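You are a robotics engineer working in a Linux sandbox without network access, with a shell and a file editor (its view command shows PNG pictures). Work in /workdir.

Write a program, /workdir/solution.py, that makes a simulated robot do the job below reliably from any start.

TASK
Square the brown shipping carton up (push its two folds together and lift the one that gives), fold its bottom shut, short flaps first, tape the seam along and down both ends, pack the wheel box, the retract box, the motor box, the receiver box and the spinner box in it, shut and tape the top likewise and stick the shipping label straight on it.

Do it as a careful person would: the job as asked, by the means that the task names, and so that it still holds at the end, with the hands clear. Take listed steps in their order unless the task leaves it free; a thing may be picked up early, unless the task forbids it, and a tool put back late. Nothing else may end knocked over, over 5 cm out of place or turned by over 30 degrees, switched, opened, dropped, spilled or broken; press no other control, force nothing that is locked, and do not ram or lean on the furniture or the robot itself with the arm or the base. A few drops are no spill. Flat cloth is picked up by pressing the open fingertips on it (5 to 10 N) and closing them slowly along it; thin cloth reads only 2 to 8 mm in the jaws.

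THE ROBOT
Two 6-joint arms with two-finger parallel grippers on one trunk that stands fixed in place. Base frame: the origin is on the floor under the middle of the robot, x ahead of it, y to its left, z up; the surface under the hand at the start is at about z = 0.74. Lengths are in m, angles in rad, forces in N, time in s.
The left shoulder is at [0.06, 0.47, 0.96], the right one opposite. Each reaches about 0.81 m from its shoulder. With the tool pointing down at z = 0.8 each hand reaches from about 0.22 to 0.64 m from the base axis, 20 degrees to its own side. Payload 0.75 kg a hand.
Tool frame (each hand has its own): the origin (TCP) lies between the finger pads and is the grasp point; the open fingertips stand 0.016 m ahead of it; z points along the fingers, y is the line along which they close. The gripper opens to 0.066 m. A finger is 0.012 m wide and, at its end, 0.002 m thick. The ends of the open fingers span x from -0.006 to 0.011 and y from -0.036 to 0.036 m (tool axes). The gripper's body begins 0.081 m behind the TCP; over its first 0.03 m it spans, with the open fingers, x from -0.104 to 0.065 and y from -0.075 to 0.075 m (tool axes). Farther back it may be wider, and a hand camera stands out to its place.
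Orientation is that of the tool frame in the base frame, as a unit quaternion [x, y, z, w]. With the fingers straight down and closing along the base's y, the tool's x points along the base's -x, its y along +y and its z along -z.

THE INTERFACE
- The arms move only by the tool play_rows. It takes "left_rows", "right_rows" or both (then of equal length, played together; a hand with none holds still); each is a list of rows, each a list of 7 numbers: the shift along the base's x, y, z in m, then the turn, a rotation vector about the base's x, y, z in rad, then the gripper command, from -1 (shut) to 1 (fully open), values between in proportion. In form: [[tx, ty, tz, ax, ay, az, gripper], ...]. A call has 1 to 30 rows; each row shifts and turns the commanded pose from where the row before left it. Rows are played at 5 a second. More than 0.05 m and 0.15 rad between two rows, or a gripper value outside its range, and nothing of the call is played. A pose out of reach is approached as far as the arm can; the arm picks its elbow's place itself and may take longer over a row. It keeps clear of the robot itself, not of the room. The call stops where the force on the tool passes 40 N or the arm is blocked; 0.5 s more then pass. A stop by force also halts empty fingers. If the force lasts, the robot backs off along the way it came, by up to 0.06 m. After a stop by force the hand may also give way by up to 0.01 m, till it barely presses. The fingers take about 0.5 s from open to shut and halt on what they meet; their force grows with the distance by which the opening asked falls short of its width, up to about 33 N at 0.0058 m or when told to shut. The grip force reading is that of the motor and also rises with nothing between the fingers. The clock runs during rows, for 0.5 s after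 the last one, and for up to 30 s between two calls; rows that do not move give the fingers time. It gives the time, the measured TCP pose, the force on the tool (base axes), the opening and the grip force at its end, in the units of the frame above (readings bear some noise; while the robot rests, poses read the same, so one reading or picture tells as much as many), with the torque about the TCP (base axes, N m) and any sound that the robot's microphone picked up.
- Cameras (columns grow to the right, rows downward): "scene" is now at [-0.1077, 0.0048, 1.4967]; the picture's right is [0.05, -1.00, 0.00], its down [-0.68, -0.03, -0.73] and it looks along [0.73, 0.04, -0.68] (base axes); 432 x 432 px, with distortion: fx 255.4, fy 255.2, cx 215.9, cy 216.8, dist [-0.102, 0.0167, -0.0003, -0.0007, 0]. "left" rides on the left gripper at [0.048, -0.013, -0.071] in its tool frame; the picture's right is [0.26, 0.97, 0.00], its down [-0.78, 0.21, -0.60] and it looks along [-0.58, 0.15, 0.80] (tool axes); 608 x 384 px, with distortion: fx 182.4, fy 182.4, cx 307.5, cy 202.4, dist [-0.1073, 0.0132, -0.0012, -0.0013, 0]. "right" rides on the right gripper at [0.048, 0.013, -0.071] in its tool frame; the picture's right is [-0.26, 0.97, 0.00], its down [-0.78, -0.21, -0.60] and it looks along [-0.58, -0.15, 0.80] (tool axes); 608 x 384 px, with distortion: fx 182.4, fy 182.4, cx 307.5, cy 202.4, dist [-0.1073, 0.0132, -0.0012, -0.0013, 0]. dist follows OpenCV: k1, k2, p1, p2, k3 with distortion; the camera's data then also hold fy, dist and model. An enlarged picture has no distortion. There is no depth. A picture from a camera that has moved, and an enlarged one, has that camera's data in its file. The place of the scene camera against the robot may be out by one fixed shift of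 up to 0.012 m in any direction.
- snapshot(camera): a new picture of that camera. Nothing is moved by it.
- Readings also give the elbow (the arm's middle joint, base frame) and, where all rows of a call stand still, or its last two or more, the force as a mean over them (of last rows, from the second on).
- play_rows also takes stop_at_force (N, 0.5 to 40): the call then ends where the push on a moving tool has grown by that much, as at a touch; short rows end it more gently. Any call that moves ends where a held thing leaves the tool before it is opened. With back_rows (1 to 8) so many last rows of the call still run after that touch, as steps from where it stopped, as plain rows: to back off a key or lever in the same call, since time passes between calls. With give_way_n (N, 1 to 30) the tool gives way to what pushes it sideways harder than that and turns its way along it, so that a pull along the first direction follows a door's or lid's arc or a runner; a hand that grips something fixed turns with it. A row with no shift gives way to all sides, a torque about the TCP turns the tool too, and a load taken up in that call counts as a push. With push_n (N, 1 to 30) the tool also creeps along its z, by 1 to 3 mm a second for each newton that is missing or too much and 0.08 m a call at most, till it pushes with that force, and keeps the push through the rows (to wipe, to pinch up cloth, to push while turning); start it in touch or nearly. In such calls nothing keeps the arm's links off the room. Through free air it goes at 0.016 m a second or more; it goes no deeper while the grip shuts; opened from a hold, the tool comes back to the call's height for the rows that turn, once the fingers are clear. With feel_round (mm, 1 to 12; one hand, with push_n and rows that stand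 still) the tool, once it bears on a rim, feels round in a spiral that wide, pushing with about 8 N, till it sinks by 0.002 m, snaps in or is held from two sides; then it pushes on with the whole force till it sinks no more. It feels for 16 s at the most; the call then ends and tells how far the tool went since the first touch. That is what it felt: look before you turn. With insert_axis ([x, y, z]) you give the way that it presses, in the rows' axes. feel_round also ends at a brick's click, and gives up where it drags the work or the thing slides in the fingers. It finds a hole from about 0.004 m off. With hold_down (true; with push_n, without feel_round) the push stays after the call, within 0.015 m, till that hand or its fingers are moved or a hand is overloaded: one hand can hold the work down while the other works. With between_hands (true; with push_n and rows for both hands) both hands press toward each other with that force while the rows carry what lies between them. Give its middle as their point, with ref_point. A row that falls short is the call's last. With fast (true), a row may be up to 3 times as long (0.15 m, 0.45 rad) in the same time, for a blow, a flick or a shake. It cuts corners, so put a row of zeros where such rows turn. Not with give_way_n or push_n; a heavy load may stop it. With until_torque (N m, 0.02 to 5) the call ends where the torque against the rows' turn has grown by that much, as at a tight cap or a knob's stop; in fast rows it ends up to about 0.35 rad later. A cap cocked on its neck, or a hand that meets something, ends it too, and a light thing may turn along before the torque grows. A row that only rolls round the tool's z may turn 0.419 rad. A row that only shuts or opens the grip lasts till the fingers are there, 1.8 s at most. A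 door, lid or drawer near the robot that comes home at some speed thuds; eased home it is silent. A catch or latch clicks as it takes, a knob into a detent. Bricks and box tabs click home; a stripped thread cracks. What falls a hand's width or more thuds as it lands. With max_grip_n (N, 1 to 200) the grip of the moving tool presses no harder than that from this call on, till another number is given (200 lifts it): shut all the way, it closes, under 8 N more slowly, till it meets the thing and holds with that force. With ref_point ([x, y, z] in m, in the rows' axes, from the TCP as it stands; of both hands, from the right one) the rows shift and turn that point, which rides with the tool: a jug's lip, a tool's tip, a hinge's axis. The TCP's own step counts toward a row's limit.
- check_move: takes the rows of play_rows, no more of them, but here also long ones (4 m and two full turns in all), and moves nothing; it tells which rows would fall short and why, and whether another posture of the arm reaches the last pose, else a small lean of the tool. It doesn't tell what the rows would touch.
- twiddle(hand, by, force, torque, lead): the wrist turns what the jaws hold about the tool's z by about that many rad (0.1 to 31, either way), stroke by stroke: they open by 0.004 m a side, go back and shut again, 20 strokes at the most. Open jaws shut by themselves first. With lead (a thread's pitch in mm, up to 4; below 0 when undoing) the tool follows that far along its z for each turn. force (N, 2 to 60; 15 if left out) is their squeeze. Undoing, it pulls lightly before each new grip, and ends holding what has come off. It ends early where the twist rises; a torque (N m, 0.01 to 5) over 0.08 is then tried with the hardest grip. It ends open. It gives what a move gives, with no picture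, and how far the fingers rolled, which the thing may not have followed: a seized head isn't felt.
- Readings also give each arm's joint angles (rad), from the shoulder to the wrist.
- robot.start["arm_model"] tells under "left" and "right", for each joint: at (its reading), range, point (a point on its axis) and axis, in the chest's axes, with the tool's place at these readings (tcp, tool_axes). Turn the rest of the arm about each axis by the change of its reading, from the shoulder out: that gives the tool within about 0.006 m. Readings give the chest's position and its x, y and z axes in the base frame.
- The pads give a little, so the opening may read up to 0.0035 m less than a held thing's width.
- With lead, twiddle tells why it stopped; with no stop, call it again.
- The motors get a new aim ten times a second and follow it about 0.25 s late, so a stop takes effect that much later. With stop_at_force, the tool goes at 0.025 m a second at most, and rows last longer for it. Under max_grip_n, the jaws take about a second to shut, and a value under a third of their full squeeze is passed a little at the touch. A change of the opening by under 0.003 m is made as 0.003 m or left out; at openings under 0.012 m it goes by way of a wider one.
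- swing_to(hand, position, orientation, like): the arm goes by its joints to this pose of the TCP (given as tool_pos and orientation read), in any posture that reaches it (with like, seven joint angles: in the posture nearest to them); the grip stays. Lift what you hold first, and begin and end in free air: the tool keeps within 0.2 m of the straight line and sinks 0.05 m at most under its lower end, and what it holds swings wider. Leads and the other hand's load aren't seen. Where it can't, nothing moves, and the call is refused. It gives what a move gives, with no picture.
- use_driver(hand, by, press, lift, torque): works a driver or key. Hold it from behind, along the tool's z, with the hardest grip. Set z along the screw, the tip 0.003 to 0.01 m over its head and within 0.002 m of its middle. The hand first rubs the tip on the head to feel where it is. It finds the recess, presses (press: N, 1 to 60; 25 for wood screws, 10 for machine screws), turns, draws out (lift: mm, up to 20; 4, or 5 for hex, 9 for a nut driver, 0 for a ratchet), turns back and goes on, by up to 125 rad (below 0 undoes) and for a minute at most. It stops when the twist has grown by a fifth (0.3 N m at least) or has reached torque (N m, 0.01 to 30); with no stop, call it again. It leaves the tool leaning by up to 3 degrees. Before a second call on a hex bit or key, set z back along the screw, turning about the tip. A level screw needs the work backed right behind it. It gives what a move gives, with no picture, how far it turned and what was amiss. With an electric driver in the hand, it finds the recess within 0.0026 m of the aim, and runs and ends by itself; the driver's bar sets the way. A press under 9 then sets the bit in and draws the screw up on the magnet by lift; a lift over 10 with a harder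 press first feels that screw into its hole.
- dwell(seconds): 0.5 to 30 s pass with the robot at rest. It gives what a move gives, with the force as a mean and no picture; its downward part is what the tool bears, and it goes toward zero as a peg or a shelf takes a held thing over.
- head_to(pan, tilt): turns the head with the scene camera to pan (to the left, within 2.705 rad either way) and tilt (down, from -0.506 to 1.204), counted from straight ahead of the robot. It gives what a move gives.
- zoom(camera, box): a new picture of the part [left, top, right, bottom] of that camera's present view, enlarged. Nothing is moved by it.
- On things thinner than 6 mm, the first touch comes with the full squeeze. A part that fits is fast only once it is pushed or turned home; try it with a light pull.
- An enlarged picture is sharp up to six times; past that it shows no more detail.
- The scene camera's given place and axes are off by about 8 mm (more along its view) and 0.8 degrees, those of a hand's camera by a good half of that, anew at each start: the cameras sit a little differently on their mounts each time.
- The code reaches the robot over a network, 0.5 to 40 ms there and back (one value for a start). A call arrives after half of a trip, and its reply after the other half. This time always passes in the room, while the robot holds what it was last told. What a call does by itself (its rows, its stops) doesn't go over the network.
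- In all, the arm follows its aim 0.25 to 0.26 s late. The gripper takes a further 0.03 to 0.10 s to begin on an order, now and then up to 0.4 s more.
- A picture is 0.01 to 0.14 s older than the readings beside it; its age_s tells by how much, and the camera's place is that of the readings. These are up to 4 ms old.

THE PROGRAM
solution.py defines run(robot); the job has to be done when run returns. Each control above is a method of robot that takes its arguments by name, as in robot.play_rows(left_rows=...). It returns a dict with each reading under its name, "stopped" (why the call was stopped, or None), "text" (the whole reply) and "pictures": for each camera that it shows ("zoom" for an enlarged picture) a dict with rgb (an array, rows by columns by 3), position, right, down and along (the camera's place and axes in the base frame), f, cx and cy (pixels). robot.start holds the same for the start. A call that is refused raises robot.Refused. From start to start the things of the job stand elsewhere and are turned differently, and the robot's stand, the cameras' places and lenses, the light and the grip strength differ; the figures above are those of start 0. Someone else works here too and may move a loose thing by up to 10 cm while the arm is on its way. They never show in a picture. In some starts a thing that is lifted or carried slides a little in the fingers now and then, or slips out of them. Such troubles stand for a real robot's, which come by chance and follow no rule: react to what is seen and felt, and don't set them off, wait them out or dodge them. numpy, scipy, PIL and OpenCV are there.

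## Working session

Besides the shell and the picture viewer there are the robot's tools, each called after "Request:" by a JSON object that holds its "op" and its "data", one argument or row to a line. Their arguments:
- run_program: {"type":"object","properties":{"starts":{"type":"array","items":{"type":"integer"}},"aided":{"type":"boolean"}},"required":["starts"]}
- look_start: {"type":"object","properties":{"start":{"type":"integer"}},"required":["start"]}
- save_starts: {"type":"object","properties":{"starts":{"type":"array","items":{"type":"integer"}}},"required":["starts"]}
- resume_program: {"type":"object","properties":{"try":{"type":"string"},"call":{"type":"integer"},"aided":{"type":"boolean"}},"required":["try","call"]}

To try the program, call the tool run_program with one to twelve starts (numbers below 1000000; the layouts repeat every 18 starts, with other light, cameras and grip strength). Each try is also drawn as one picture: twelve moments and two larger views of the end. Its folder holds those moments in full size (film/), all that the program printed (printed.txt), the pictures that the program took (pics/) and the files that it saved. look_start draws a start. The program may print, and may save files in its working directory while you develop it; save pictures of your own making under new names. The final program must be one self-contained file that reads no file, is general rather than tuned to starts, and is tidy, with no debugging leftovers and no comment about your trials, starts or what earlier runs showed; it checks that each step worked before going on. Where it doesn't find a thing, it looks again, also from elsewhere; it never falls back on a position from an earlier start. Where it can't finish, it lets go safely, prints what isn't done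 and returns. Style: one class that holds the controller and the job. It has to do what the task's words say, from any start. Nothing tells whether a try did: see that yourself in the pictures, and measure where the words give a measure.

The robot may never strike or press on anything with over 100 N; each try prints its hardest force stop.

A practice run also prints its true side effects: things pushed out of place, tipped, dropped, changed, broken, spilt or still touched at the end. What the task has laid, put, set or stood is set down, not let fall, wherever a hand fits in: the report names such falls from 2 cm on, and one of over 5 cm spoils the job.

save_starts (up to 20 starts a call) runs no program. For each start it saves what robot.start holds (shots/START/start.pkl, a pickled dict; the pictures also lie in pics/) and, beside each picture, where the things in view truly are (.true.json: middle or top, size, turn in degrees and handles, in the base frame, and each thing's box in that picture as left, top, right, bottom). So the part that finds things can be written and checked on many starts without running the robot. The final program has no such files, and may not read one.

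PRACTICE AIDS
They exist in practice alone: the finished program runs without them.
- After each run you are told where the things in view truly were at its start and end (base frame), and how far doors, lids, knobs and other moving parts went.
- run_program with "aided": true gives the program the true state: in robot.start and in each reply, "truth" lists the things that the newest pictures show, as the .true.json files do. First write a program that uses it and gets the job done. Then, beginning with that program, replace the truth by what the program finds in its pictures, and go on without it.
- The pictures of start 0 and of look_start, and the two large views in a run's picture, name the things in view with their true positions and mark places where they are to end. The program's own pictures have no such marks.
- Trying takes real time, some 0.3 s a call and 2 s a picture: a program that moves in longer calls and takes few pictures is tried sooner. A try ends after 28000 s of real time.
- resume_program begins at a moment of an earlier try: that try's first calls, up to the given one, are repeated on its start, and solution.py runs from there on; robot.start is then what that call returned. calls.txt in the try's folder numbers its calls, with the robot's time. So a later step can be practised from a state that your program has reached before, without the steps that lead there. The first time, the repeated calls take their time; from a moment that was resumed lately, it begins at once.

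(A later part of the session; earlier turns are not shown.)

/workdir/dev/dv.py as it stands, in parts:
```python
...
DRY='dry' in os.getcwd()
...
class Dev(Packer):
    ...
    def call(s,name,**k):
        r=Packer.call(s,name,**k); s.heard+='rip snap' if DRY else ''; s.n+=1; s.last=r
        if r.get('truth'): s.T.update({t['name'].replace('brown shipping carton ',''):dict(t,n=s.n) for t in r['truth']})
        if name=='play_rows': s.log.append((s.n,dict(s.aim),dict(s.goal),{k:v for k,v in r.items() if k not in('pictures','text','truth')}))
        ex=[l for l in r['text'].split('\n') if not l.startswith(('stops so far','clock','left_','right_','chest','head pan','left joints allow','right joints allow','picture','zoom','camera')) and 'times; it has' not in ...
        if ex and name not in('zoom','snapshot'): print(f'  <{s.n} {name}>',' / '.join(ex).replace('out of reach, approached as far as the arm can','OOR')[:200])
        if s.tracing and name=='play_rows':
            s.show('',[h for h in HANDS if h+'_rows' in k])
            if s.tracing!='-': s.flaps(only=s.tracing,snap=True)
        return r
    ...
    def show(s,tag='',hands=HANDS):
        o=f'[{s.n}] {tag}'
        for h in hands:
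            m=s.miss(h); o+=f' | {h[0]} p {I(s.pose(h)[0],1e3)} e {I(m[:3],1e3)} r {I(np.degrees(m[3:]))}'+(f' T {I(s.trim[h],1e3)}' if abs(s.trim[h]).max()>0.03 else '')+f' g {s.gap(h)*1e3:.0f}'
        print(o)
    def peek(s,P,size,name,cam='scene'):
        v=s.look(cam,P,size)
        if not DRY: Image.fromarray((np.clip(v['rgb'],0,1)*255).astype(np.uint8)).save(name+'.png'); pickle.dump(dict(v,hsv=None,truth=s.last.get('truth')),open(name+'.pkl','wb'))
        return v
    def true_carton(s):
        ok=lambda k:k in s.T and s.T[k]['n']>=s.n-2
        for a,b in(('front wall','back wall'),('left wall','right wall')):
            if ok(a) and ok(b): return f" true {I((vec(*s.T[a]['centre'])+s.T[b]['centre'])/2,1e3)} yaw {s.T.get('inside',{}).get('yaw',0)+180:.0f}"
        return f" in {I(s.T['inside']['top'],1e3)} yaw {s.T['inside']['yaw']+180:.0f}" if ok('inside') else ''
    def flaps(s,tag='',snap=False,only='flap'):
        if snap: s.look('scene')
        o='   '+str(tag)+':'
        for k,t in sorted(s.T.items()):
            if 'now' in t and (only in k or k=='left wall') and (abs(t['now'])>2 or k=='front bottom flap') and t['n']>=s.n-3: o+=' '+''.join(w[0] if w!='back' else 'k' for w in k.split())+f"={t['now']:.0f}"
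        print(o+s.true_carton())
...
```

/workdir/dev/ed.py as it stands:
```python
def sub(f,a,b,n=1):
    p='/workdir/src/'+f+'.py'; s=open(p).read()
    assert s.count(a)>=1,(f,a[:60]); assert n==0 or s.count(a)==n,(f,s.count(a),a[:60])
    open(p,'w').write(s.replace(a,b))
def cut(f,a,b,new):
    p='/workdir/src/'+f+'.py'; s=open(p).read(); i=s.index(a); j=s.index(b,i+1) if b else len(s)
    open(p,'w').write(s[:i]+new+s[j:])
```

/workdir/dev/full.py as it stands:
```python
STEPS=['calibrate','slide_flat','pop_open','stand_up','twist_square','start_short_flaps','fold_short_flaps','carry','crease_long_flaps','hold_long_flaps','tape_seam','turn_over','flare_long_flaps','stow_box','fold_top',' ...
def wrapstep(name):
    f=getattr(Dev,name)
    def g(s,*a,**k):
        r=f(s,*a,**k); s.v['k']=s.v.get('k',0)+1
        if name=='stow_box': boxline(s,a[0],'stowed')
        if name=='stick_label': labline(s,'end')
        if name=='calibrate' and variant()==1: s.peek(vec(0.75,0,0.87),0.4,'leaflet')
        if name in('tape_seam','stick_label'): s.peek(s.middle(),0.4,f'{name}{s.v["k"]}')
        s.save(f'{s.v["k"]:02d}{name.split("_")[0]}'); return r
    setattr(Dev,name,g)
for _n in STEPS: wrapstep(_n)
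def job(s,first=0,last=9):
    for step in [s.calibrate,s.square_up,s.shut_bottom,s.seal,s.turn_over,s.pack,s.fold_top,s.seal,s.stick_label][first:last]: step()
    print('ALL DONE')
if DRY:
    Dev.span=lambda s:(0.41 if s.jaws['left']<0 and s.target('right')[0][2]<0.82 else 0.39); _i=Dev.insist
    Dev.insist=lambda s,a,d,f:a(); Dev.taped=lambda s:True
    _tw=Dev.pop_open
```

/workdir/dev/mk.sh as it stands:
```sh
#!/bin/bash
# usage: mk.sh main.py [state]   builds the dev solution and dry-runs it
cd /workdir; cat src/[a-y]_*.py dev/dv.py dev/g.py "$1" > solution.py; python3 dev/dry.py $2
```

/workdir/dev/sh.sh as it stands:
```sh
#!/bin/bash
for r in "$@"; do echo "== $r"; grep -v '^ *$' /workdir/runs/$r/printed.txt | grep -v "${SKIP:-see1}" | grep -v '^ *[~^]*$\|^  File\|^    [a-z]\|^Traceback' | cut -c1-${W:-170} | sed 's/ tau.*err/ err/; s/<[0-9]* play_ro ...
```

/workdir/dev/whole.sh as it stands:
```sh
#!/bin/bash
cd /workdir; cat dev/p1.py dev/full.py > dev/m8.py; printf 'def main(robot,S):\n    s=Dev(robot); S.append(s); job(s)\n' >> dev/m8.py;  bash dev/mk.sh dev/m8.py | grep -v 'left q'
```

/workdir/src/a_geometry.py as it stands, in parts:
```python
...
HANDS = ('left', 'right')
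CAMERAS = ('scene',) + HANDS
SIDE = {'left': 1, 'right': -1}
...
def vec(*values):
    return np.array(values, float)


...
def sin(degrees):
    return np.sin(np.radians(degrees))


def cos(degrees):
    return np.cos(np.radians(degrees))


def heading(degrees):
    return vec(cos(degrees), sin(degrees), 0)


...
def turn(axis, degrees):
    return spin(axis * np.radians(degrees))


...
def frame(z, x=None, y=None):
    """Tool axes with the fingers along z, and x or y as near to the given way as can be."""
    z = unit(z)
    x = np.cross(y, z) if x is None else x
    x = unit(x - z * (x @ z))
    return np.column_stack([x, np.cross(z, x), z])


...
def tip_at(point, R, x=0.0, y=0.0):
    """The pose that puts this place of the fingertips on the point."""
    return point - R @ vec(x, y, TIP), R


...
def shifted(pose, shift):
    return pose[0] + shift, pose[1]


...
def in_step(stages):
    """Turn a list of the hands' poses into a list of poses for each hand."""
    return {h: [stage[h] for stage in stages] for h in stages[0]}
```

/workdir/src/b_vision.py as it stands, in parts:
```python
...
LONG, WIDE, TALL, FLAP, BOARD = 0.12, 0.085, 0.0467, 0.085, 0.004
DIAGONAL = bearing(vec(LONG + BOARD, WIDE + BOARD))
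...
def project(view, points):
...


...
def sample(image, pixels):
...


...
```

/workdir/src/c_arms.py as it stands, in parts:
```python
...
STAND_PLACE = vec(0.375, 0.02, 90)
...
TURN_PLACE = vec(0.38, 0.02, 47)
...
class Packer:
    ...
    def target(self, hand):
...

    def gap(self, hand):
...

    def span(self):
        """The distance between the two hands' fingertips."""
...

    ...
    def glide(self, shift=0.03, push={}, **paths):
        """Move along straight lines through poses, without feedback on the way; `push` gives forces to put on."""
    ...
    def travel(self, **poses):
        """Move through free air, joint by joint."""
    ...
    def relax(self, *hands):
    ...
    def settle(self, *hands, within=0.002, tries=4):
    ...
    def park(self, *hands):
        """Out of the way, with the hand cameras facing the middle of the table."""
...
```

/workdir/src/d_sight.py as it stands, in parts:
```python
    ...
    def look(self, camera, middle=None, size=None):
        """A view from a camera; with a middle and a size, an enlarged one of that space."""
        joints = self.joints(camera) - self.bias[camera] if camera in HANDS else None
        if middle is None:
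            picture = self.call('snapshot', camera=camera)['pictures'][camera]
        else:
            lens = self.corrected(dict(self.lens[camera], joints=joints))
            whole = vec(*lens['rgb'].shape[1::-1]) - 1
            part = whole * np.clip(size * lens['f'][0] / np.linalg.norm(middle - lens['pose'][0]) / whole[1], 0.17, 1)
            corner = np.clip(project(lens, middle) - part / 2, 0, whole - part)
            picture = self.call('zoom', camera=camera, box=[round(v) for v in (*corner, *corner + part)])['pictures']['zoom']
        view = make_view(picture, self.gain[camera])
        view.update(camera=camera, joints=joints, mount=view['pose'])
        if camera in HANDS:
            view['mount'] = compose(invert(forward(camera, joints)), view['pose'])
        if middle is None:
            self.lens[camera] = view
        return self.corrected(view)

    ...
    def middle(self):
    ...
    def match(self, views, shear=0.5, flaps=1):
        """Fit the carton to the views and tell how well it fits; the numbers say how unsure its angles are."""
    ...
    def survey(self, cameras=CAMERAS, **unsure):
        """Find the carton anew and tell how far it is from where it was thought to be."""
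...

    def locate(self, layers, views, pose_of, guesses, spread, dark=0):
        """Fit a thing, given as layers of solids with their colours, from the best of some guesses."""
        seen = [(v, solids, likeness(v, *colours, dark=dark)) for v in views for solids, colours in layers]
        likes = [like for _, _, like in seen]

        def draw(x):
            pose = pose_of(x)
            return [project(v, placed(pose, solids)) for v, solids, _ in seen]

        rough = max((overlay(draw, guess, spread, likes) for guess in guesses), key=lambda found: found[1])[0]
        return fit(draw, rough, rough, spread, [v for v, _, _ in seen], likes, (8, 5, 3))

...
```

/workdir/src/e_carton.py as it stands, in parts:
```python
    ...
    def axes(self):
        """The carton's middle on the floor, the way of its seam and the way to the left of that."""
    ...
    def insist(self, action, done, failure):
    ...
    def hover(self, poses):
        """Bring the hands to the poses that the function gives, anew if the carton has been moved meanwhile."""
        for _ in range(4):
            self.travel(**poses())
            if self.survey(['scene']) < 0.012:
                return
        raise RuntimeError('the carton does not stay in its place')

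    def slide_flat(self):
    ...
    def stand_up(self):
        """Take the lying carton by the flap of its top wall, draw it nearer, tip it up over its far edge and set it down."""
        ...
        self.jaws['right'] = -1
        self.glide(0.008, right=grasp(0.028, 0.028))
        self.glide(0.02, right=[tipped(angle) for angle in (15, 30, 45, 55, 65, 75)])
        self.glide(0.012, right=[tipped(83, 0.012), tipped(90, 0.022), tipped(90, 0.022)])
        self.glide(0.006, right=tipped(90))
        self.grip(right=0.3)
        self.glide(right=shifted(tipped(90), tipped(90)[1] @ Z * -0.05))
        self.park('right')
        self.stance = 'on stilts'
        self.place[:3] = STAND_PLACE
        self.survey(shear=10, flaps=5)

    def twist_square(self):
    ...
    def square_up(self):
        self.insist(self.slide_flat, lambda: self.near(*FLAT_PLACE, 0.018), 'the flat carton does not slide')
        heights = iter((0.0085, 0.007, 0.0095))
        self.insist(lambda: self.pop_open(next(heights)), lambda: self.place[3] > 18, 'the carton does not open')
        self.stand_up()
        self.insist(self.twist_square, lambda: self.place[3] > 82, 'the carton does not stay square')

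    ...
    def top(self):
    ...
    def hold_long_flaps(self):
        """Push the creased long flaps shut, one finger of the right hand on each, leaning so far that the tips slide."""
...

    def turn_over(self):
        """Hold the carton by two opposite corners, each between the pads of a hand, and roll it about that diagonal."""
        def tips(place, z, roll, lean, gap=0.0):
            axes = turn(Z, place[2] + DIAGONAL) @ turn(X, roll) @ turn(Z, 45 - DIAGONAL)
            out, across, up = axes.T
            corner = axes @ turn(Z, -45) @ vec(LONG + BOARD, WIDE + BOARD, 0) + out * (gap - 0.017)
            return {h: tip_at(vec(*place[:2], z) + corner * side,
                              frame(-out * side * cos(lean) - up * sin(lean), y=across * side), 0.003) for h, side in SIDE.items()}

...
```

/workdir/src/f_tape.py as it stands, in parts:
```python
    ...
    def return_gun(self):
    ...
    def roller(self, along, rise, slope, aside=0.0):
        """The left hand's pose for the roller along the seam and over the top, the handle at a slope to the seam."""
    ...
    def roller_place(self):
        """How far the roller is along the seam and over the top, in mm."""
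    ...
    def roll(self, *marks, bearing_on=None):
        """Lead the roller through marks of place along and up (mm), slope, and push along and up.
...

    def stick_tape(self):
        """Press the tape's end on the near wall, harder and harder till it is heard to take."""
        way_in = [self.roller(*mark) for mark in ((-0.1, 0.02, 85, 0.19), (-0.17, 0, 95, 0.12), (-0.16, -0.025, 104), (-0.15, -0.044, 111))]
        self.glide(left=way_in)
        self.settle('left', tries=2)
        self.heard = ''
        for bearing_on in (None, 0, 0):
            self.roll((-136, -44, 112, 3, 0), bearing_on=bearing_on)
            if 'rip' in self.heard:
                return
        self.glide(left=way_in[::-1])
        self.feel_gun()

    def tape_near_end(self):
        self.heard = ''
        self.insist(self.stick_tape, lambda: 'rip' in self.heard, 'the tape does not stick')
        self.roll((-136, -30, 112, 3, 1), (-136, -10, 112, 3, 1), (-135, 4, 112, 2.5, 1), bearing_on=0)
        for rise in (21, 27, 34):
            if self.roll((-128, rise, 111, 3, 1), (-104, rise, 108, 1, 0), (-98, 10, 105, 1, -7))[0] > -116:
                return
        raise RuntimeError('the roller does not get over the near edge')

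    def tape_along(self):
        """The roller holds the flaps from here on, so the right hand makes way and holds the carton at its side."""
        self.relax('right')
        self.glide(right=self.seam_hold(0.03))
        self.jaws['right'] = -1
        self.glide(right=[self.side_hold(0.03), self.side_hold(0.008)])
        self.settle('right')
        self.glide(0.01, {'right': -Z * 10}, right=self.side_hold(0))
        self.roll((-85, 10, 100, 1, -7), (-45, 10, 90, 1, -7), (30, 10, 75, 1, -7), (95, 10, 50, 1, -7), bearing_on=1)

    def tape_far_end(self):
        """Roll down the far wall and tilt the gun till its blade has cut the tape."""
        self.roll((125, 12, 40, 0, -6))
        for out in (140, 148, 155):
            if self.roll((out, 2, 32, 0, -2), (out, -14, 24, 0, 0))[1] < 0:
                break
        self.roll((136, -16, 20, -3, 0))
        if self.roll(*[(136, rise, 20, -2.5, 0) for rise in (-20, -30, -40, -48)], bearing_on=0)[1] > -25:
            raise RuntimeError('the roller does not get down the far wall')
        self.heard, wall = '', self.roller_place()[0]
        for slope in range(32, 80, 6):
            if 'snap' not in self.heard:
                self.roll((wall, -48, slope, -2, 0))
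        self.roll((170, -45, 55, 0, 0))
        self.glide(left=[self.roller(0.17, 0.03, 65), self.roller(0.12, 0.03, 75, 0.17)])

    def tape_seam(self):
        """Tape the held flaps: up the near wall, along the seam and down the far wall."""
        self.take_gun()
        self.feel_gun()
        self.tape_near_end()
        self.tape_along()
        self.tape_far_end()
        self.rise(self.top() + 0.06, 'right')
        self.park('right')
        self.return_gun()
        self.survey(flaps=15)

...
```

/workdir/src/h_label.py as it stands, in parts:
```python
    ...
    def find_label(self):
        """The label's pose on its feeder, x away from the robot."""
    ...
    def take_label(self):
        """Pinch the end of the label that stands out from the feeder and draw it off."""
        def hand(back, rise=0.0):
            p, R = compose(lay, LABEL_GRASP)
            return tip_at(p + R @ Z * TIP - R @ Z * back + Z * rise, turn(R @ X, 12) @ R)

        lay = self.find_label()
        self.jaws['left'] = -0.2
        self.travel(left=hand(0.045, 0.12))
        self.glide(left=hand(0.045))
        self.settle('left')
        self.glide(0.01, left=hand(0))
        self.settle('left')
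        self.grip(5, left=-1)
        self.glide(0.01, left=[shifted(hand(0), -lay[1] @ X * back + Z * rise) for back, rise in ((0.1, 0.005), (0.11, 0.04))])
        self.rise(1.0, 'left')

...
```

```bash
cd /workdir; python3 - <<'E'
exec(open('dev/ed.py').read())
cut('f_tape','    def stick_tape','    def tape_along','''    def tape_near_end(self):
        """Roll up the near wall and set the roller down just beyond the edge, for the tape bridges only a short gap."""
        self.glide(left=[self.roller(*mark) for mark in ((-0.1, 0.02, 85, 0.19), (-0.17, 0, 95, 0.12), (-0.16, -0.025, 104), (-0.15, -0.04, 111))])
        self.settle('left', tries=2)
        self.heard = ''
        self.roll((-136, -40, 112, 3, 0))
        wall = self.roll((-136, -40, 112, 4, 0), bearing_on=0)[0]
        self.roll((wall, -20, 112, 4, 1), (wall, -5, 111, 4, 1))
        for rise in (30, 40):
            self.roll((wall, 10, 111, 3.5, 1), (wall, 21, 111, 3, 1), (-116, rise, 109, 1, 1), (-111, 22, 105, 0, 0))
            along, over = self.roll((-111, 10, 102, 0, -6))
            if along > -124 and over > 0:
                return
        raise RuntimeError('the roller does not get over the near edge')

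''')
sub('f_tape','''        """Roll down the far wall and tilt the gun till its blade has cut the tape."""
''','''        """Roll down the far wall and tilt the gun till its blade cuts; tells whether the strip was heard to be whole."""
''')
sub('f_tape','''        self.roll((136, -16, 20, -3, 0))
        if self.roll(*[(136, rise, 20, -2.5, 0) for''','''        so_far = self.heard.count('rip')
        self.roll((136, -16, 20, -3, 0))
        if self.roll(*[(136, rise, 20, -3, 0) for''')
sub('f_tape','''        self.heard, wall = '', self.roller_place()[0]
''','''        whole = 'snap' not in self.heard and self.heard.count('rip') > so_far
        self.heard, wall = '', self.roller_place()[0]
''')
sub('f_tape','''self.roller(0.12, 0.03, 75, 0.17)])
''','''self.roller(0.12, 0.03, 75, 0.17)])
        return whole
''')
cut('f_tape','        self.tape_far_end()',None,'''        whole = self.tape_far_end()
        self.rise(self.top() + 0.06, 'right')
        self.park('right')
        self.return_gun()
        self.survey(flaps=15)
        return whole

    def taped(self):
        """Whether the long flaps lie shut and the tape, redder than the board, covers the seam and goes down the near wall."""
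        def redness(*asides):
            pixels = project(view, line + W * vec(*asides)[:, None, None])
            return np.median(sample(view['rgb'][..., 0], pixels) / (sample(view['rgb'][..., 1], pixels) + 0.001), axis=0)

        c, d, W = self.axes()
        view = self.look('scene', self.middle(), 0.4)
        marks = [(along, 0) for along in np.linspace(-0.112, 0.104, 25)] + [(-LONG - BOARD, -down) for down in (0.012, 0.02, 0.028)]
        line = np.array([c + d * along + Z * (self.top() + rise) for along, rise in marks])
        return self.upper[::2].min() > 80 and np.all(redness(-0.008, 0, 0.008) > 1.04 * redness(-0.06, -0.05, 0.05, 0.06))

    def seal(self):
        """Tape the seam, and once more if the strip broke."""
        for again in range(3):
            self.hold_long_flaps()
            if (self.tape_seam() or again) and self.taped():
                return
        raise RuntimeError('the seam is not taped')
''')
E
cat > dev/n6.py <<'E'
def main(robot,S):
    s=Dev(robot,'084_start18/11tape',250); S.append(s); print('taped',Packer.taped(s))
    c=s.call
    def call(name,**k):
        if name=='play_rows' and s.n>=253 and s.n<275:
            n=len(k.get('left_rows',k.get('right_rows')))
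            for i in range(0,n,2):
                r=c(name,**{a:b[i:i+2] for a,b in k.items()}); s.show(f'span {s.span()*1e3:.0f} grip {s.now["left_grip_force"]} {s.now["right_grip_force"]}'); s.n-=1
                Packer.call(s,'snapshot',camera='scene') if DRY else c('snapshot',camera='scene'); s.n-=not DRY; t=s.T.get('inside',{}); print('      ',t.get('top'),t.get('yaw'),t.get('tilt'),t.get('n'))
                if r['stopped']: break
            s.n+=1
            if s.n in(256,258): s.peek(s.middle(),0.5,f'p{s.n}')
            return r
        return c(name,**k)
    s.call=call
    s.turn_over()
E
bash dev/mk.sh dev/n6.py 084_start18/11tape | tail -4 | cut -c1-200
```

```text
    raise RuntimeError('the carton is not lifted')
RuntimeError: the carton is not lifted

dry ok 273
```

Request:
{"op": "resume_program", "data": {
  "try": "084_start18",
  "call": 250,
  "aided": true
}}

```text
start 18: the program ran to its end; ended at 357 s after 77 calls; force stops 1, the hardest at 57 N; side effects: spares carton back bottom is still touched; spares carton front bottom is still touched; picture: runs/088_start18/film.png
truly, at the start (base frame, m): wheel box middle [0.574, -0.254, 0.755], turned 174.0 degrees; brown shipping carton inside top [0.382, 0.096, 0.828], turned -59.0 degrees; retract box middle [0.674, -0.386, 0.756], turned 120.0 degrees; motor box middle [0.35, -0.248, 0.76], turned -6.0 degrees; receiver box middle [0.406, -0.356, 0.752], turned 38.0 degrees; spinner box middle [0.513, -0.379, 0.761], turned -54.0 degrees; shipping label middle [0.515, 0.472, 0.815], turned -88.0 degrees; brown shipping carton left bottom flap middle [0.325, 0.103, 0.749], turned to 0.0 degrees (shut 90.0, open 0.0); brown shipping carton left wall middle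 [0.402, 0.149, 0.749], turned to 2.0 degrees (shut 90.0, open 0.0); brown shipping carton front bottom flap middle [0.339, 0.07, 0.742], turned to 0.0 degrees (shut 90.0, open 0.0); brown shipping carton back bottom flap middle [0.427, -0.075, 0.752], turned to 0.0 degrees (shut 90.0, open 0.0); brown shipping carton left top flap middle [0.479, 0.195, 0.749], turned to 0.0 degrees (shut 90.0, open 0.0); brown shipping carton front top flap middle [0.5, 0.167, 0.742], turned to 0.0 degrees (shut 90.0, open 0.0); red tape gun middle [0.453, 0.331, 0.769], turned 0.0 degrees; brown shipping carton back wall middle [0.507, -0.027, 0.752], turned to 178.0 degrees (shut 90.0, open 0.0); brown shipping carton back top flap middle [0.588, 0.021, 0.752], turned to 0.0 degrees (shut 90.0, open 0.0)
truly, at the end (base frame, m): brown shipping carton middle [0.315, 0.043, 0.878], turned -130.0 degrees; wheel box middle [0.572, -0.256, 0.755], turned 175.0 degrees; brown shipping carton inside top [0.381, -0.014, 0.922], turned -130.0 degrees; retract box middle [0.674, -0.386, 0.756], turned 120.0 degrees; motor box middle [0.35, -0.248, 0.76], turned -6.0 degrees; receiver box middle [0.406, -0.356, 0.752], turned 38.0 degrees; spinner box middle [0.513, -0.379, 0.761], turned -54.0 degrees; shipping label middle [0.515, 0.472, 0.815], turned -88.0 degrees; brown shipping carton right bottom flap middle [0.331, -0.07, 0.924], turned to 91.1 degrees (shut 90.0, open 0.0); brown shipping carton back bottom flap middle [0.418, -0.037, 0.928], turned to 90.3 degrees (shut 90.0, open 0.0); brown shipping carton left bottom flap middle [0.435, 0.048, 0.924], turned to 90.1 degrees (shut 90.0, open 0.0); brown shipping carton right wall middle [0.304, -0.104, 0.878], turned to 92.1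 degrees (shut 90.0, open 0.0); brown shipping carton front bottom flap middle [0.348, 0.015, 0.928], turned to 90.3 degrees (shut 90.0, open 0.0); brown shipping carton left wall middle [0.462, 0.082, 0.877], turned to 92.1 degrees (shut 90.0, open 0.0); brown shipping carton back wall middle [0.451, -0.065, 0.877], turned to 87.9 degrees (shut 90.0, open 0.0); brown shipping carton right top flap middle [0.303, -0.104, 0.788], turned to 0.7 degrees (shut 90.0, open 0.0)
truly, parts that move: brown shipping carton left bottom flap turns from 90 (shut) to 0 (open) degrees: 0 at the start, -0.2 to 171 on the way, 90.1 at the end; brown shipping carton left wall turns from 90 (shut) to 0 (open) degrees: 2 at the start, 2 to 102.9 on the way, 92.1 at the end; brown shipping carton front bottom flap turns from 90 (shut) to 0 (open) degrees: 0 at the start, -3.3 to 90.4 on the way, 90.3 at the end; brown shipping carton back bottom flap turns from 90 (shut) to 0 (open) degrees: 0 at the start, -17.2 to 90.4 on the way, 90.3 at the end; brown shipping carton left top flap turns from 90 (shut) to 0 (open) degrees: 0 at the start, -1.6 to 0 on the way, -1.2 at the end; brown shipping carton front top flap turns from 90 (shut) to 0 (open) degrees: 0 at the start, -0.1 to 3.2 on the way, 1.5 at the end; brown shipping carton back wall turns from 90 (shut) to 0 (open) degrees: 178 at the start, 77.1 to 178 on the way, 87.9 at the end; brown shipping carton back top flap turns from 90 (shut) to 0 (open) degrees: 0 at the start, -2.6 to 2.4 on the way, 0.1 at the end
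```

```bash
cd /workdir; r=$(ls runs | tail -1); W=250 bash dev/sh.sh $r | head -50 | cut -c1-200
```

```text
== 088_start18
taped False
[254] span 336 grip 0.0 0.0 | l p 404,232,924 e -2,6,55 r 1,1,0 g 40 | r p 316,-114,925 e -5,-9,56 r -2,0,-0 g 40
 [0.363, 0.061, 0.921] -141.0 None 254
[254] span 325 grip 0.1 0.0 | l p 404,226,870 e -3,0,1 r 1,1,0 g 40 | r p 318,-110,869 e -3,-5,0 r -2,0,-0 g 40
 [0.363, 0.061, 0.921] -141.0 None 254
[255] span 287 grip 0.2 0.1 | l p 397,206,870 e -7,2,1 r 1,1,-0 g 40 | r p 317,-92,867 e -6,-9,-2 r -2,1,-0 g 40
 [0.362, 0.057, 0.921] -141.0 None 255
[255] span 282 grip 6.0 1.5 | l p 403,205,869 e -1,1,0 r 1,1,1 g 34 | r p 319,-86,865 e -4,-3,-5 r -2,0,-0 g 40
 [0.363, 0.059, 0.921] -141.0 None 255
[256] span 275 grip 3.2 8.2 | l p 398,203,871 e -6,-1,-39 r 1,2,1 g 40 | r p 314,-81,865 e -9,2,-44 r -2,0,1 g 41
 [0.357, 0.061, 0.922] -142.0 None 256
[256] span 275 grip 3.3 8.7 | l p 396,201,887 e -7,-3,-22 r 0,2,0 g 40 | r p 310,-82,874 e -13,1,-35 r -2,1,1 g 41
 [0.355, 0.058, 0.934] -142.0 None 256
[256] span 275 grip 2.9 8.3 | l p 398,201,910 e -6,-3,1 r 1,2,0 g 40 | r p 312,-82,900 e -11,1,-9 r -3,1,1 g 41
 [0.356, 0.058, 0.959] -143.0 None 256
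[258] span 274 grip 7.8 4.3 | l p 398,186,944 e -1,18,-35 r 1,1,-4 g 41 | r p 329,-101,938 e -32,26,-41 r -2,1,-3 g 40
 [0.365, 0.042, 0.994] -139.0 None 258
[258] span 273 grip 7.9 4.0 | l p 398,168,979 e -2,0,-0 r 1,1,1 g 41 | r p 349,-123,972 e -11,5,-7 r -2,1,1 g 41
 [0.375, 0.022, 1.029] -135.0 None 258
 <260 play_rows> stopped in row 2 (left hand): the held thing left the tool; the commanded pose is now the measured one
[260] span 273 grip 0.1 4.1 | l p 395,170,974 e -4,0,-1 r 6,2,0 g 38 | r p 351,-124,971 e -10,5,-5 r -8,-0,2 g 47
 [0.372, 0.019, 1.016] -135.0 None 260
 thud =>[261] span 212 grip 0.1 0.0 | l p 365,132,981 e -35,-37,5 r -1,1,-6 g 38 | r p 341,-106,980 e -20,24,4 r 1,-0,4 g 40
 [0.37, -0.004, 0.921] -136.0 None 261
[262] span 212 grip 0.0 0.0 | l p 365,134,976 e -34,-36,5 r 4,0,-6 g 38 | r p 340,-107,977 e -20,24,6 r -4,-1,3 g 40
 [0.37, -0.004, 0.921] -136.0 None 262
[262] span 213 grip 0.1 0.1 | l p 366,135,975 e -34,-36,3 r -1,0,-6 g 38 | r p 341,-108,975 e -20,23,4 r 1,-0,3 g 40
 [0.37, -0.004, 0.921] -136.0 None 262
[263] span 212 grip 0.1 0.1 | l p 366,136,970 e -34,-35,3 r 4,0,-6 g 38 | r p 342,-107,972 e -19,23,5 r -4,-1,3 g 40
 [0.37, -0.004, 0.921] -136.0 None 263
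[263] span 212 grip 0.1 0.1 | l p 366,136,968 e -34,-35,1 r -0,0,-5 g 38 | r p 342,-107,969 e -18,23,2 r 0,-0,3 g 40
 [0.37, -0.004, 0.921] -136.0 None 263
[264] span 214 grip 0.0 0.1 | l p 368,135,968 e -33,-35,0 r 3,18,-6 g 38 | r p 342,-109,968 e -20,22,0 r 2,18,3 g 40
 [0.37, -0.004, 0.921] -136.0 None 264
[264] span 215 grip 0.1 0.1 | l p 369,136,968 e -32,-34,0 r 1,6,-6 g 38 | r p 343,-109,969 e -19,21,2 r 1,6,3 g 40
 [0.37, -0.004, 0.921] -136.0 None 264
[264] span 214 grip 0.0 0.1 | l p 369,135,968 e -32,-35,0 r -1,1,-6 g 38 | r p 344,-109,969 e -18,22,2 r 1,0,3 g 40
 [0.37, -0.004, 0.921] -136.0 None 264
[265] span 212 grip 0.0 0.1 | l p 367,135,968 e -35,-35,-1 r 3,18,-7 g 38 | r p 343,-108,970 e -20,23,1 r 2,18,4 g 40
 [0.37, -0.004, 0.921] -136.0 None 265
[265] span 212 grip 0.0 0.0 | l p 368,135,967 e -34,-35,-2 r 1,6,-6 g 38 | r p 344,-107,971 e -19,23,3 r 1,6,4 g 40
 [0.37, -0.004, 0.921] -136.0 None 265
[265] span 213 grip 0.0 0.1 | l p 370,135,968 e -32,-35,-1 r 0,0,-6 g 38 | r p 344,-108,972 e -19,23,3 r 1,0,4 g 40
 [0.37, -0.004, 0.921] -136.0 None 265
[266] span 213 grip 0.0 0.1 | l p 370,136,967 e -33,-34,-3 r 4,18,-7 g 38 | r p 344,-107,972 e -19,23,2 r 2,18,5 g 40
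 [0.37, -0.004, 0.921] -136.0 None 266
[266] span 213 grip 0.1 0.0 | l p 370,135,967 e -32,-35,-3 r 1,6,-6 g 38 | r p 343,-107,973 e -21,23,3 r 1,6,5 g 40
 [0.37, -0.004, 0.921] -136.0 None 266
[266] span 212 grip 0.0 0.0 | l p 371,135,969 e -31,-35,-1 r 0,0,-6 g 38 | r p 343,-107,975 e -21,24,5 r 1,0,5 g 40
```

```bash
cd /workdir; python3 - <<'E'
exec(open('dev/ed.py').read())
cut('e_carton','    def turn_over(self):',None,'''    def roll_over(self):
        """Hold the carton by two opposite corners, each between the pads of a hand, and roll it about that diagonal."""
        def tips(place, z, roll, lean, gap=0.0):
            axes = turn(Z, place[2] + DIAGONAL) @ turn(X, roll) @ turn(Z, 45 - DIAGONAL)
            out, across, up = axes.T
            corner = axes @ turn(Z, -45) @ vec(LONG + BOARD, WIDE + BOARD, 0) + out * (gap - 0.017)
            return {h: tip_at(vec(*place[:2], z) + corner * side,
                              frame(-out * side * cos(lean) - up * sin(lean), y=across * side), 0.003) for h, side in SIDE.items()}

        def squeeze(place, *stages, force=13, shift=0.03):
            push = {h: -heading(place[2] + DIAGONAL) * force * SIDE[h] for h in HANDS}
            self.glide(shift, push, **in_step([tips(place, *stage) for stage in stages]))
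            return self.span() > 0.24

        self.jaws.update(left=0.2, right=0.2)
        self.hover(lambda: {h: shifted(pose, Z * 0.11) for h, pose in tips(self.place, 0.86, 0, 45, 0.035).items()})
        self.glide(**tips(self.place, 0.86, 0, 45, 0.022))
        squeeze(self.place, (0.86, 0, 45), force=2, shift=0.01)
        squeeze(self.place, (0.86, 0, 45), (0.86, 0, 45), (0.86, 0, 45), (0.9, 0, 45), shift=0.015)
        for stage in ([(0.97, 0, lean) for lean in (45, 30, 15)] + [(0.97, -roll, 0) for roll in range(0, 181, 30)]
                      + [(z, -180, lean) for z, lean in ((0.93, -12), (0.89, -25), (0.86, -38), (0.835, -38))]):
            if not squeeze(TURN_PLACE, stage):
                break
        else:
            squeeze(TURN_PLACE, stage := (0.808, -180, -38), shift=0.006)
        self.jaws.update(left=1, right=1)
        self.relax(*HANDS)
        z, *turned = stage
        self.glide(**in_step([tips(TURN_PLACE, z + rise, *turned, gap) for rise, gap in ((0.007, 0), (0.007, 0), (0.03, 0.04), (1.0 - z, 0.04))]))
        self.park(*HANDS)
        self.tell_apart((self.stance, np.r_[TURN_PLACE, self.place[3]], self.upper, self.lower),
                        ('upright', np.r_[TURN_PLACE + Z * 2 * DIAGONAL, 180 - self.place[3]], self.lower, self.upper))

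    def turn_over(self):
        self.insist(self.roll_over, lambda: self.stance == 'upright', 'the carton is not turned over')
''')
sub('d_sight','''    def locate(self''','''    def tell_apart(self, *states):
        """Find in which of the states the carton is: each a stance, a place and the angles of the upper and lower flaps."""
        views, qualities = [self.look(c, vec(0.4, 0.02, 0.82), 0.65) for c in CAMERAS], []
        for self.stance, self.place, self.upper, self.lower in states:
            qualities.append(self.match(views, shear=10, flaps=5)[2])
        self.stance, self.place, self.upper, self.lower = states[np.argmax(qualities)]
        self.survey(shear=10, flaps=5)

    def locate(self''')
sub('e_carton','''        self.stance = 'on stilts'
        self.place[:3] = STAND_PLACE
        self.survey(shear=10, flaps=5)
''','''        self.tell_apart(('on stilts', np.r_[STAND_PLACE, self.place[3]], self.upper, self.lower),
                        ('lying', self.place, self.upper, self.lower))
''')
sub('e_carton','''        self.stand_up()
''','''        self.insist(self.stand_up, lambda: self.stance == 'on stilts', 'the carton does not stand')
''')
sub('h_label','''        self.travel(left=hand(0.045, 0.12))
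''','''        for _ in range(4):
            self.travel(left=hand(0.045, 0.12))
            last, lay = lay, self.find_label()
            if np.linalg.norm(lay[0] - last[0]) < 0.02:
                break
''')
E
sed -i "s/'turn_over','flare/'roll_over','flare/" dev/full.py
cat >> dev/full.py <<'E'
if DRY:
    _ta=Dev.tell_apart; Dev.tell_apart=lambda s,*st:_ta(s,*[x for x in st if x[0]!=s.stance])
    Dev.roller_place=lambda s:vec(-110,5)*(1 if s.v.setdefault('rp',0)>=0 else 1) if s.target('left')[0][0]<0.36 else vec(136,-45)
E
bash dev/whole.sh | tail -5 | cut -c1-200
```

```text
dry ok 630
```

Request:
{"op": "run_program", "data": {
  "starts": [24,25,26,27,28,29,30,31,32,33,34,35],
  "aided": true
}}

```text
start 24: the program ran to its end; ended at 694 s after 597 calls; force stops 0; side effects: spares carton back top is still touched; spares carton front top is still touched; tape gun is still touched; picture: runs/089_start24/film.png
truly, at the start (base frame, m): wheel box middle [0.589, -0.242, 0.755], turned -129.0 degrees; brown shipping carton inside top [0.369, 0.106, 0.828], turned -84.0 degrees; retract box middle [0.623, -0.387, 0.756], turned 65.0 degrees; motor box middle [0.459, -0.238, 0.76], turned -91.0 degrees; receiver box middle [0.512, -0.357, 0.752], turned 18.0 degrees; spinner box middle [0.34, -0.327, 0.761], turned 68.0 degrees; shipping label middle [0.43, 0.476, 0.815], turned -94.0 degrees; brown shipping carton back bottom flap middle [0.338, -0.068, 0.752], turned to 0.0 degrees (shut 90.0, open 0.0); brown shipping carton back wall middle [0.431, -0.058, 0.752], turned to 178.0 degrees (shut 90.0, open 0.0); brown shipping carton left bottom flap middle [0.32, 0.137, 0.749], turned to 0.0 degrees (shut 90.0, open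 0.0); brown shipping carton front bottom flap middle [0.32, 0.101, 0.742], turned to 0.0 degrees (shut 90.0, open 0.0); brown shipping carton left wall middle [0.41, 0.146, 0.749], turned to 2.0 degrees (shut 90.0, open 0.0); brown shipping carton back top flap middle [0.524, -0.048, 0.752], turned to 0.0 degrees (shut 90.0, open 0.0); brown shipping carton left top flap middle [0.499, 0.155, 0.749], turned to 0.0 degrees (shut 90.0, open 0.0); brown shipping carton front top flap middle [0.507, 0.121, 0.742], turned to 0.0 degrees (shut 90.0, open 0.0); red tape gun middle [0.433, 0.332, 0.769], turned 0.0 degrees
truly, at the end (base frame, m): brown shipping carton middle [0.41, -0.02, 0.792], turned -142.0 degrees; shipping label middle [0.43, 0.476, 0.815], turned -94.0 degrees; brown shipping carton front top flap middle [0.384, 0.014, 0.843], turned to 90.3 degrees (shut 90.0, open 0.0); brown shipping carton left top flap middle [0.421, 0.1, 0.839], turned to 90.0 degrees (shut 90.0, open 0.0); brown shipping carton back top flap middle [0.335, 0.087, 0.844], turned to 89.0 degrees (shut 90.0, open 0.0); red tape gun middle [0.191, -0.074, 0.973], turned 45.0 degrees; brown shipping carton right top flap middle [0.298, 0.001, 0.839], turned to 90.3 degrees (shut 90.0, open 0.0); brown shipping carton left wall middle [0.456, 0.125, 0.792], turned to 92.0 degrees (shut 90.0, open 0.0); brown shipping carton back wall middle [0.309, 0.121, 0.792], turned to 88.0 degrees (shut 90.0, open 0.0); brown shipping carton right wall middle [0.263, -0.024, 0.792], turned to 92.0 degrees (shut 90.0, open 0.0); label feeder middle [0.456, 0.475, 0.777], turned -94.0 degrees
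truly, parts that move: brown shipping carton back bottom flap turns from 90 (shut) to 0 (open) degrees: 0 at the start, -15.9 to 90.3 on the way, 90 at the end; brown shipping carton back wall turns from 90 (shut) to 0 (open) degrees: 178 at the start, 78.5 to 178 on the way, 88 at the end; brown shipping carton left bottom flap turns from 90 (shut) to 0 (open) degrees: 0 at the start, -0.3 to 172 on the way, 89.8 at the end; brown shipping carton front bottom flap turns from 90 (shut) to 0 (open) degrees: 0 at the start, -3.2 to 90.3 on the way, 90 at the end; brown shipping carton left wall turns from 90 (shut) to 0 (open) degrees: 2 at the start, 2 to 101.5 on the way, 92 at the end; brown shipping carton back top flap turns from 90 (shut) to 0 (open) degrees: 0 at the start, -32.1 to 90.3 on the way, 89 at the end; brown shipping carton left top flap turns from 90 (shut) to 0 (open) degrees: 0 at the start, -1.3 to 93.6 on the way, 90 at the end; brown shipping carton front top flap turns from 90 (shut) to 0 (open) degrees: 0 at the start, -41.8 to 90.3 on the way, 90.3 at the end

start 25: the program ran to its end; ended at 604 s after 496 calls; force stops 0; side effects: spares carton left top is still touched; spares carton right top is still touched; picture: runs/089_start25/film.png
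truly, at the start (base frame, m): wheel box middle [0.61, -0.226, 0.755], turned 37.0 degrees; brown shipping carton inside top [0.412, 0.118, 0.828], turned -99.0 degrees; retract box middle [0.491, -0.27, 0.756], turned -21.0 degrees; motor box middle [0.35, -0.372, 0.76], turned -75.0 degrees; receiver box middle [0.386, -0.247, 0.752], turned -58.0 degrees; spinner box middle [0.459, -0.361, 0.761], turned -88.0 degrees; shipping label middle [0.536, 0.469, 0.815], turned -88.0 degrees; brown shipping carton left bottom flap middle [0.372, 0.159, 0.749], turned to 0.0 degrees (shut 90.0, open 0.0); brown shipping carton front bottom flap middle [0.363, 0.125, 0.742], turned to 0.0 degrees (shut 90.0, open 0.0); brown shipping carton left wall middle [0.461, 0.146, 0.749], turned to 2.0 degrees (shut 90.0, open 0.0); red tape gun middle [0.425, 0.32, 0.769], turned 0.0 degrees; brown shipping carton left top flap middle [0.55, 0.132, 0.749], turned to 0.0 degrees (shut 90.0, open 0.0); brown shipping carton back bottom flap middle [0.337, -0.043, 0.752], turned to 0.0 degrees (shut 90.0, open 0.0); brown shipping carton back wall middle [0.43, -0.057, 0.752], turned to 178.0 degrees (shut 90.0, open 0.0); brown shipping carton right bottom flap middle [0.336, -0.078, 0.745], turned to -0.0 degrees (shut 90.0, open 0.0); brown shipping carton right wall middle [0.425, -0.092, 0.745], turned to 2.0 degrees (shut 90.0, open 0.0)
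truly, at the end (base frame, m): brown shipping carton middle [0.41, -0.03, 0.792], turned -138.0 degrees; wheel box middle [0.407, 0.085, 0.762], turned 42.0 degrees; retract box middle [0.409, 0.085, 0.793], turned 42.0 degrees; motor box middle [0.348, 0.03, 0.765], turned -138.0 degrees; receiver box middle [0.407, 0.081, 0.821], turned -138.0 degrees; spinner box middle [0.347, 0.03, 0.806], turned -48.0 degrees; shipping label middle [0.536, 0.469, 0.815], turned -88.0 degrees; brown shipping carton right top flap middle [0.296, -0.017, 0.834], turned to 96.5 degrees (shut 90.0, open 0.0); brown shipping carton left top flap middle [0.411, 0.091, 0.837], turned to 93.2 degrees (shut 90.0, open 0.0); brown shipping carton right wall middle [0.263, -0.045, 0.792], turned to 92.1 degrees (shut 90.0, open 0.0); brown shipping carton left wall middle [0.444, 0.119, 0.792], turned to 92.1 degrees (shut 90.0, open 0.0); brown shipping carton back top flap middle [0.29, 0.112, 0.885], turned to -15.6 degrees (shut 90.0, open 0.0); brown shipping carton back wall middle [0.298, 0.103, 0.792], turned to 87.9 degrees (shut 90.0, open 0.0); brown shipping carton right bottom flap middle [0.297, -0.017, 0.745], turned to 89.7 degrees (shut 90.0, open 0.0); brown shipping carton left bottom flap middle [0.411, 0.091, 0.745], turned to 89.7 degrees (shut 90.0, open 0.0); brown shipping carton front top flap middle [0.418, -0.039, 0.884], turned to -16.8 degrees (shut 90.0, open 0.0)
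truly, parts that move: brown shipping carton left bottom flap turns from 90 (shut) to 0 (open) degrees: 0 at the start, 0 to 169 on the way, 89.7 at the end; brown shipping carton front bottom flap turns from 90 (shut) to 0 (open) degrees: 0 at the start, -3.4 to 90.3 on the way, 90.1 at the end; brown shipping carton left wall turns from 90 (shut) to 0 (open) degrees: 2 at the start, 2 to 106.4 on the way, 92.1 at the end; brown shipping carton left top flap turns from 90 (shut) to 0 (open) degrees: 0 at the start, -1.1 to 93.2 on the way, 93.2 at the end; brown shipping carton back bottom flap turns from 90 (shut) to 0 (open) degrees: 0 at the start, -22.7 to 90.3 on the way, 90 at the end; brown shipping carton back wall turns from 90 (shut) to 0 (open) degrees: 178 at the start, 73.6 to 178 on the way, 87.9 at the end; brown shipping carton right bottom flap turns from 90 (shut) to 0 (open) degrees: -0 at the start, -1.2 to 166.7 on the way, 89.7 at the end; brown shipping carton right wall turns from 90 (shut) to 0 (open) degrees: 2 at the start, 2 to 106.4 on the way, 92.1 at the end

start 26: the program ran to its end; ended at 726 s after 609 calls; force stops 0; side effects: spares carton back top is still touched; spares carton front top is still touched; tape gun is still touched; picture: runs/089_start26/film.png
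truly, at the start (base frame, m): wheel box middle [0.393, -0.329, 0.755], turned 15.0 degrees; brown shipping carton inside top [0.389, 0.078, 0.828], turned -99.0 degrees; retract box middle [0.613, -0.299, 0.756], turned 174.0 degrees; motor box middle [0.297, -0.268, 0.76], turned -97.0 degrees; receiver box middle [0.302, -0.389, 0.752], turned 87.0 degrees; spinner box middle [0.411, -0.425, 0.761], turned 113.0 degrees; shipping label middle [0.503, 0.481, 0.815], turned -91.0 degrees; brown shipping carton left bottom flap middle [0.35, 0.12, 0.749], turned to 0.0 degrees (shut 90.0, open 0.0); brown shipping carton front bottom flap middle [0.341, 0.086, 0.742], turned to 0.0 degrees (shut 90.0, open 0.0); brown shipping carton back wall middle [0.408, -0.096, 0.752], turned to 178.0 degrees (shut 90.0, open 0.0); brown shipping carton left wall middle [0.439, 0.106, 0.749], turned to 2.0 degrees (shut 90.0, open 0.0); brown shipping carton back bottom flap middle [0.315, -0.082, 0.752], turned to 0.0 degrees (shut 90.0, open 0.0); brown shipping carton back top flap middle [0.501, -0.11, 0.752], turned to 0.0 degrees (shut 90.0, open 0.0); brown shipping carton left top flap middle [0.528, 0.093, 0.749], turned to 0.0 degrees (shut 90.0, open 0.0); brown shipping carton front top flap middle [0.526, 0.058, 0.742], turned to 0.0 degrees (shut 90.0, open 0.0); red tape gun middle [0.424, 0.325, 0.769], turned 0.0 degrees
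truly, at the end (base frame, m): brown shipping carton middle [0.419, -0.003, 0.792], turned -140.0 degrees; shipping label middle [0.503, 0.481, 0.815], turned -91.0 degrees; brown shipping carton back top flap middle [0.34, 0.1, 0.843], turned to 89.7 degrees (shut 90.0, open 0.0); brown shipping carton front top flap middle [0.392, 0.03, 0.843], turned to 90.3 degrees (shut 90.0, open 0.0); brown shipping carton left top flap middle [0.425, 0.117, 0.839], turned to 90.0 degrees (shut 90.0, open 0.0); red tape gun middle [0.219, -0.062, 0.988], turned 46.0 degrees; brown shipping carton right top flap middle [0.307, 0.013, 0.838], turned to 91.2 degrees (shut 90.0, open 0.0); brown shipping carton back wall middle [0.312, 0.133, 0.792], turned to 88.1 degrees (shut 90.0, open 0.0); brown shipping carton left wall middle [0.459, 0.143, 0.792], turned to 91.9 degrees (shut 90.0, open 0.0); brown shipping carton right wall middle [0.272, -0.013, 0.792], turned to 91.9 degrees (shut 90.0, open 0.0); label feeder middle [0.529, 0.481, 0.777], turned -91.0 degrees
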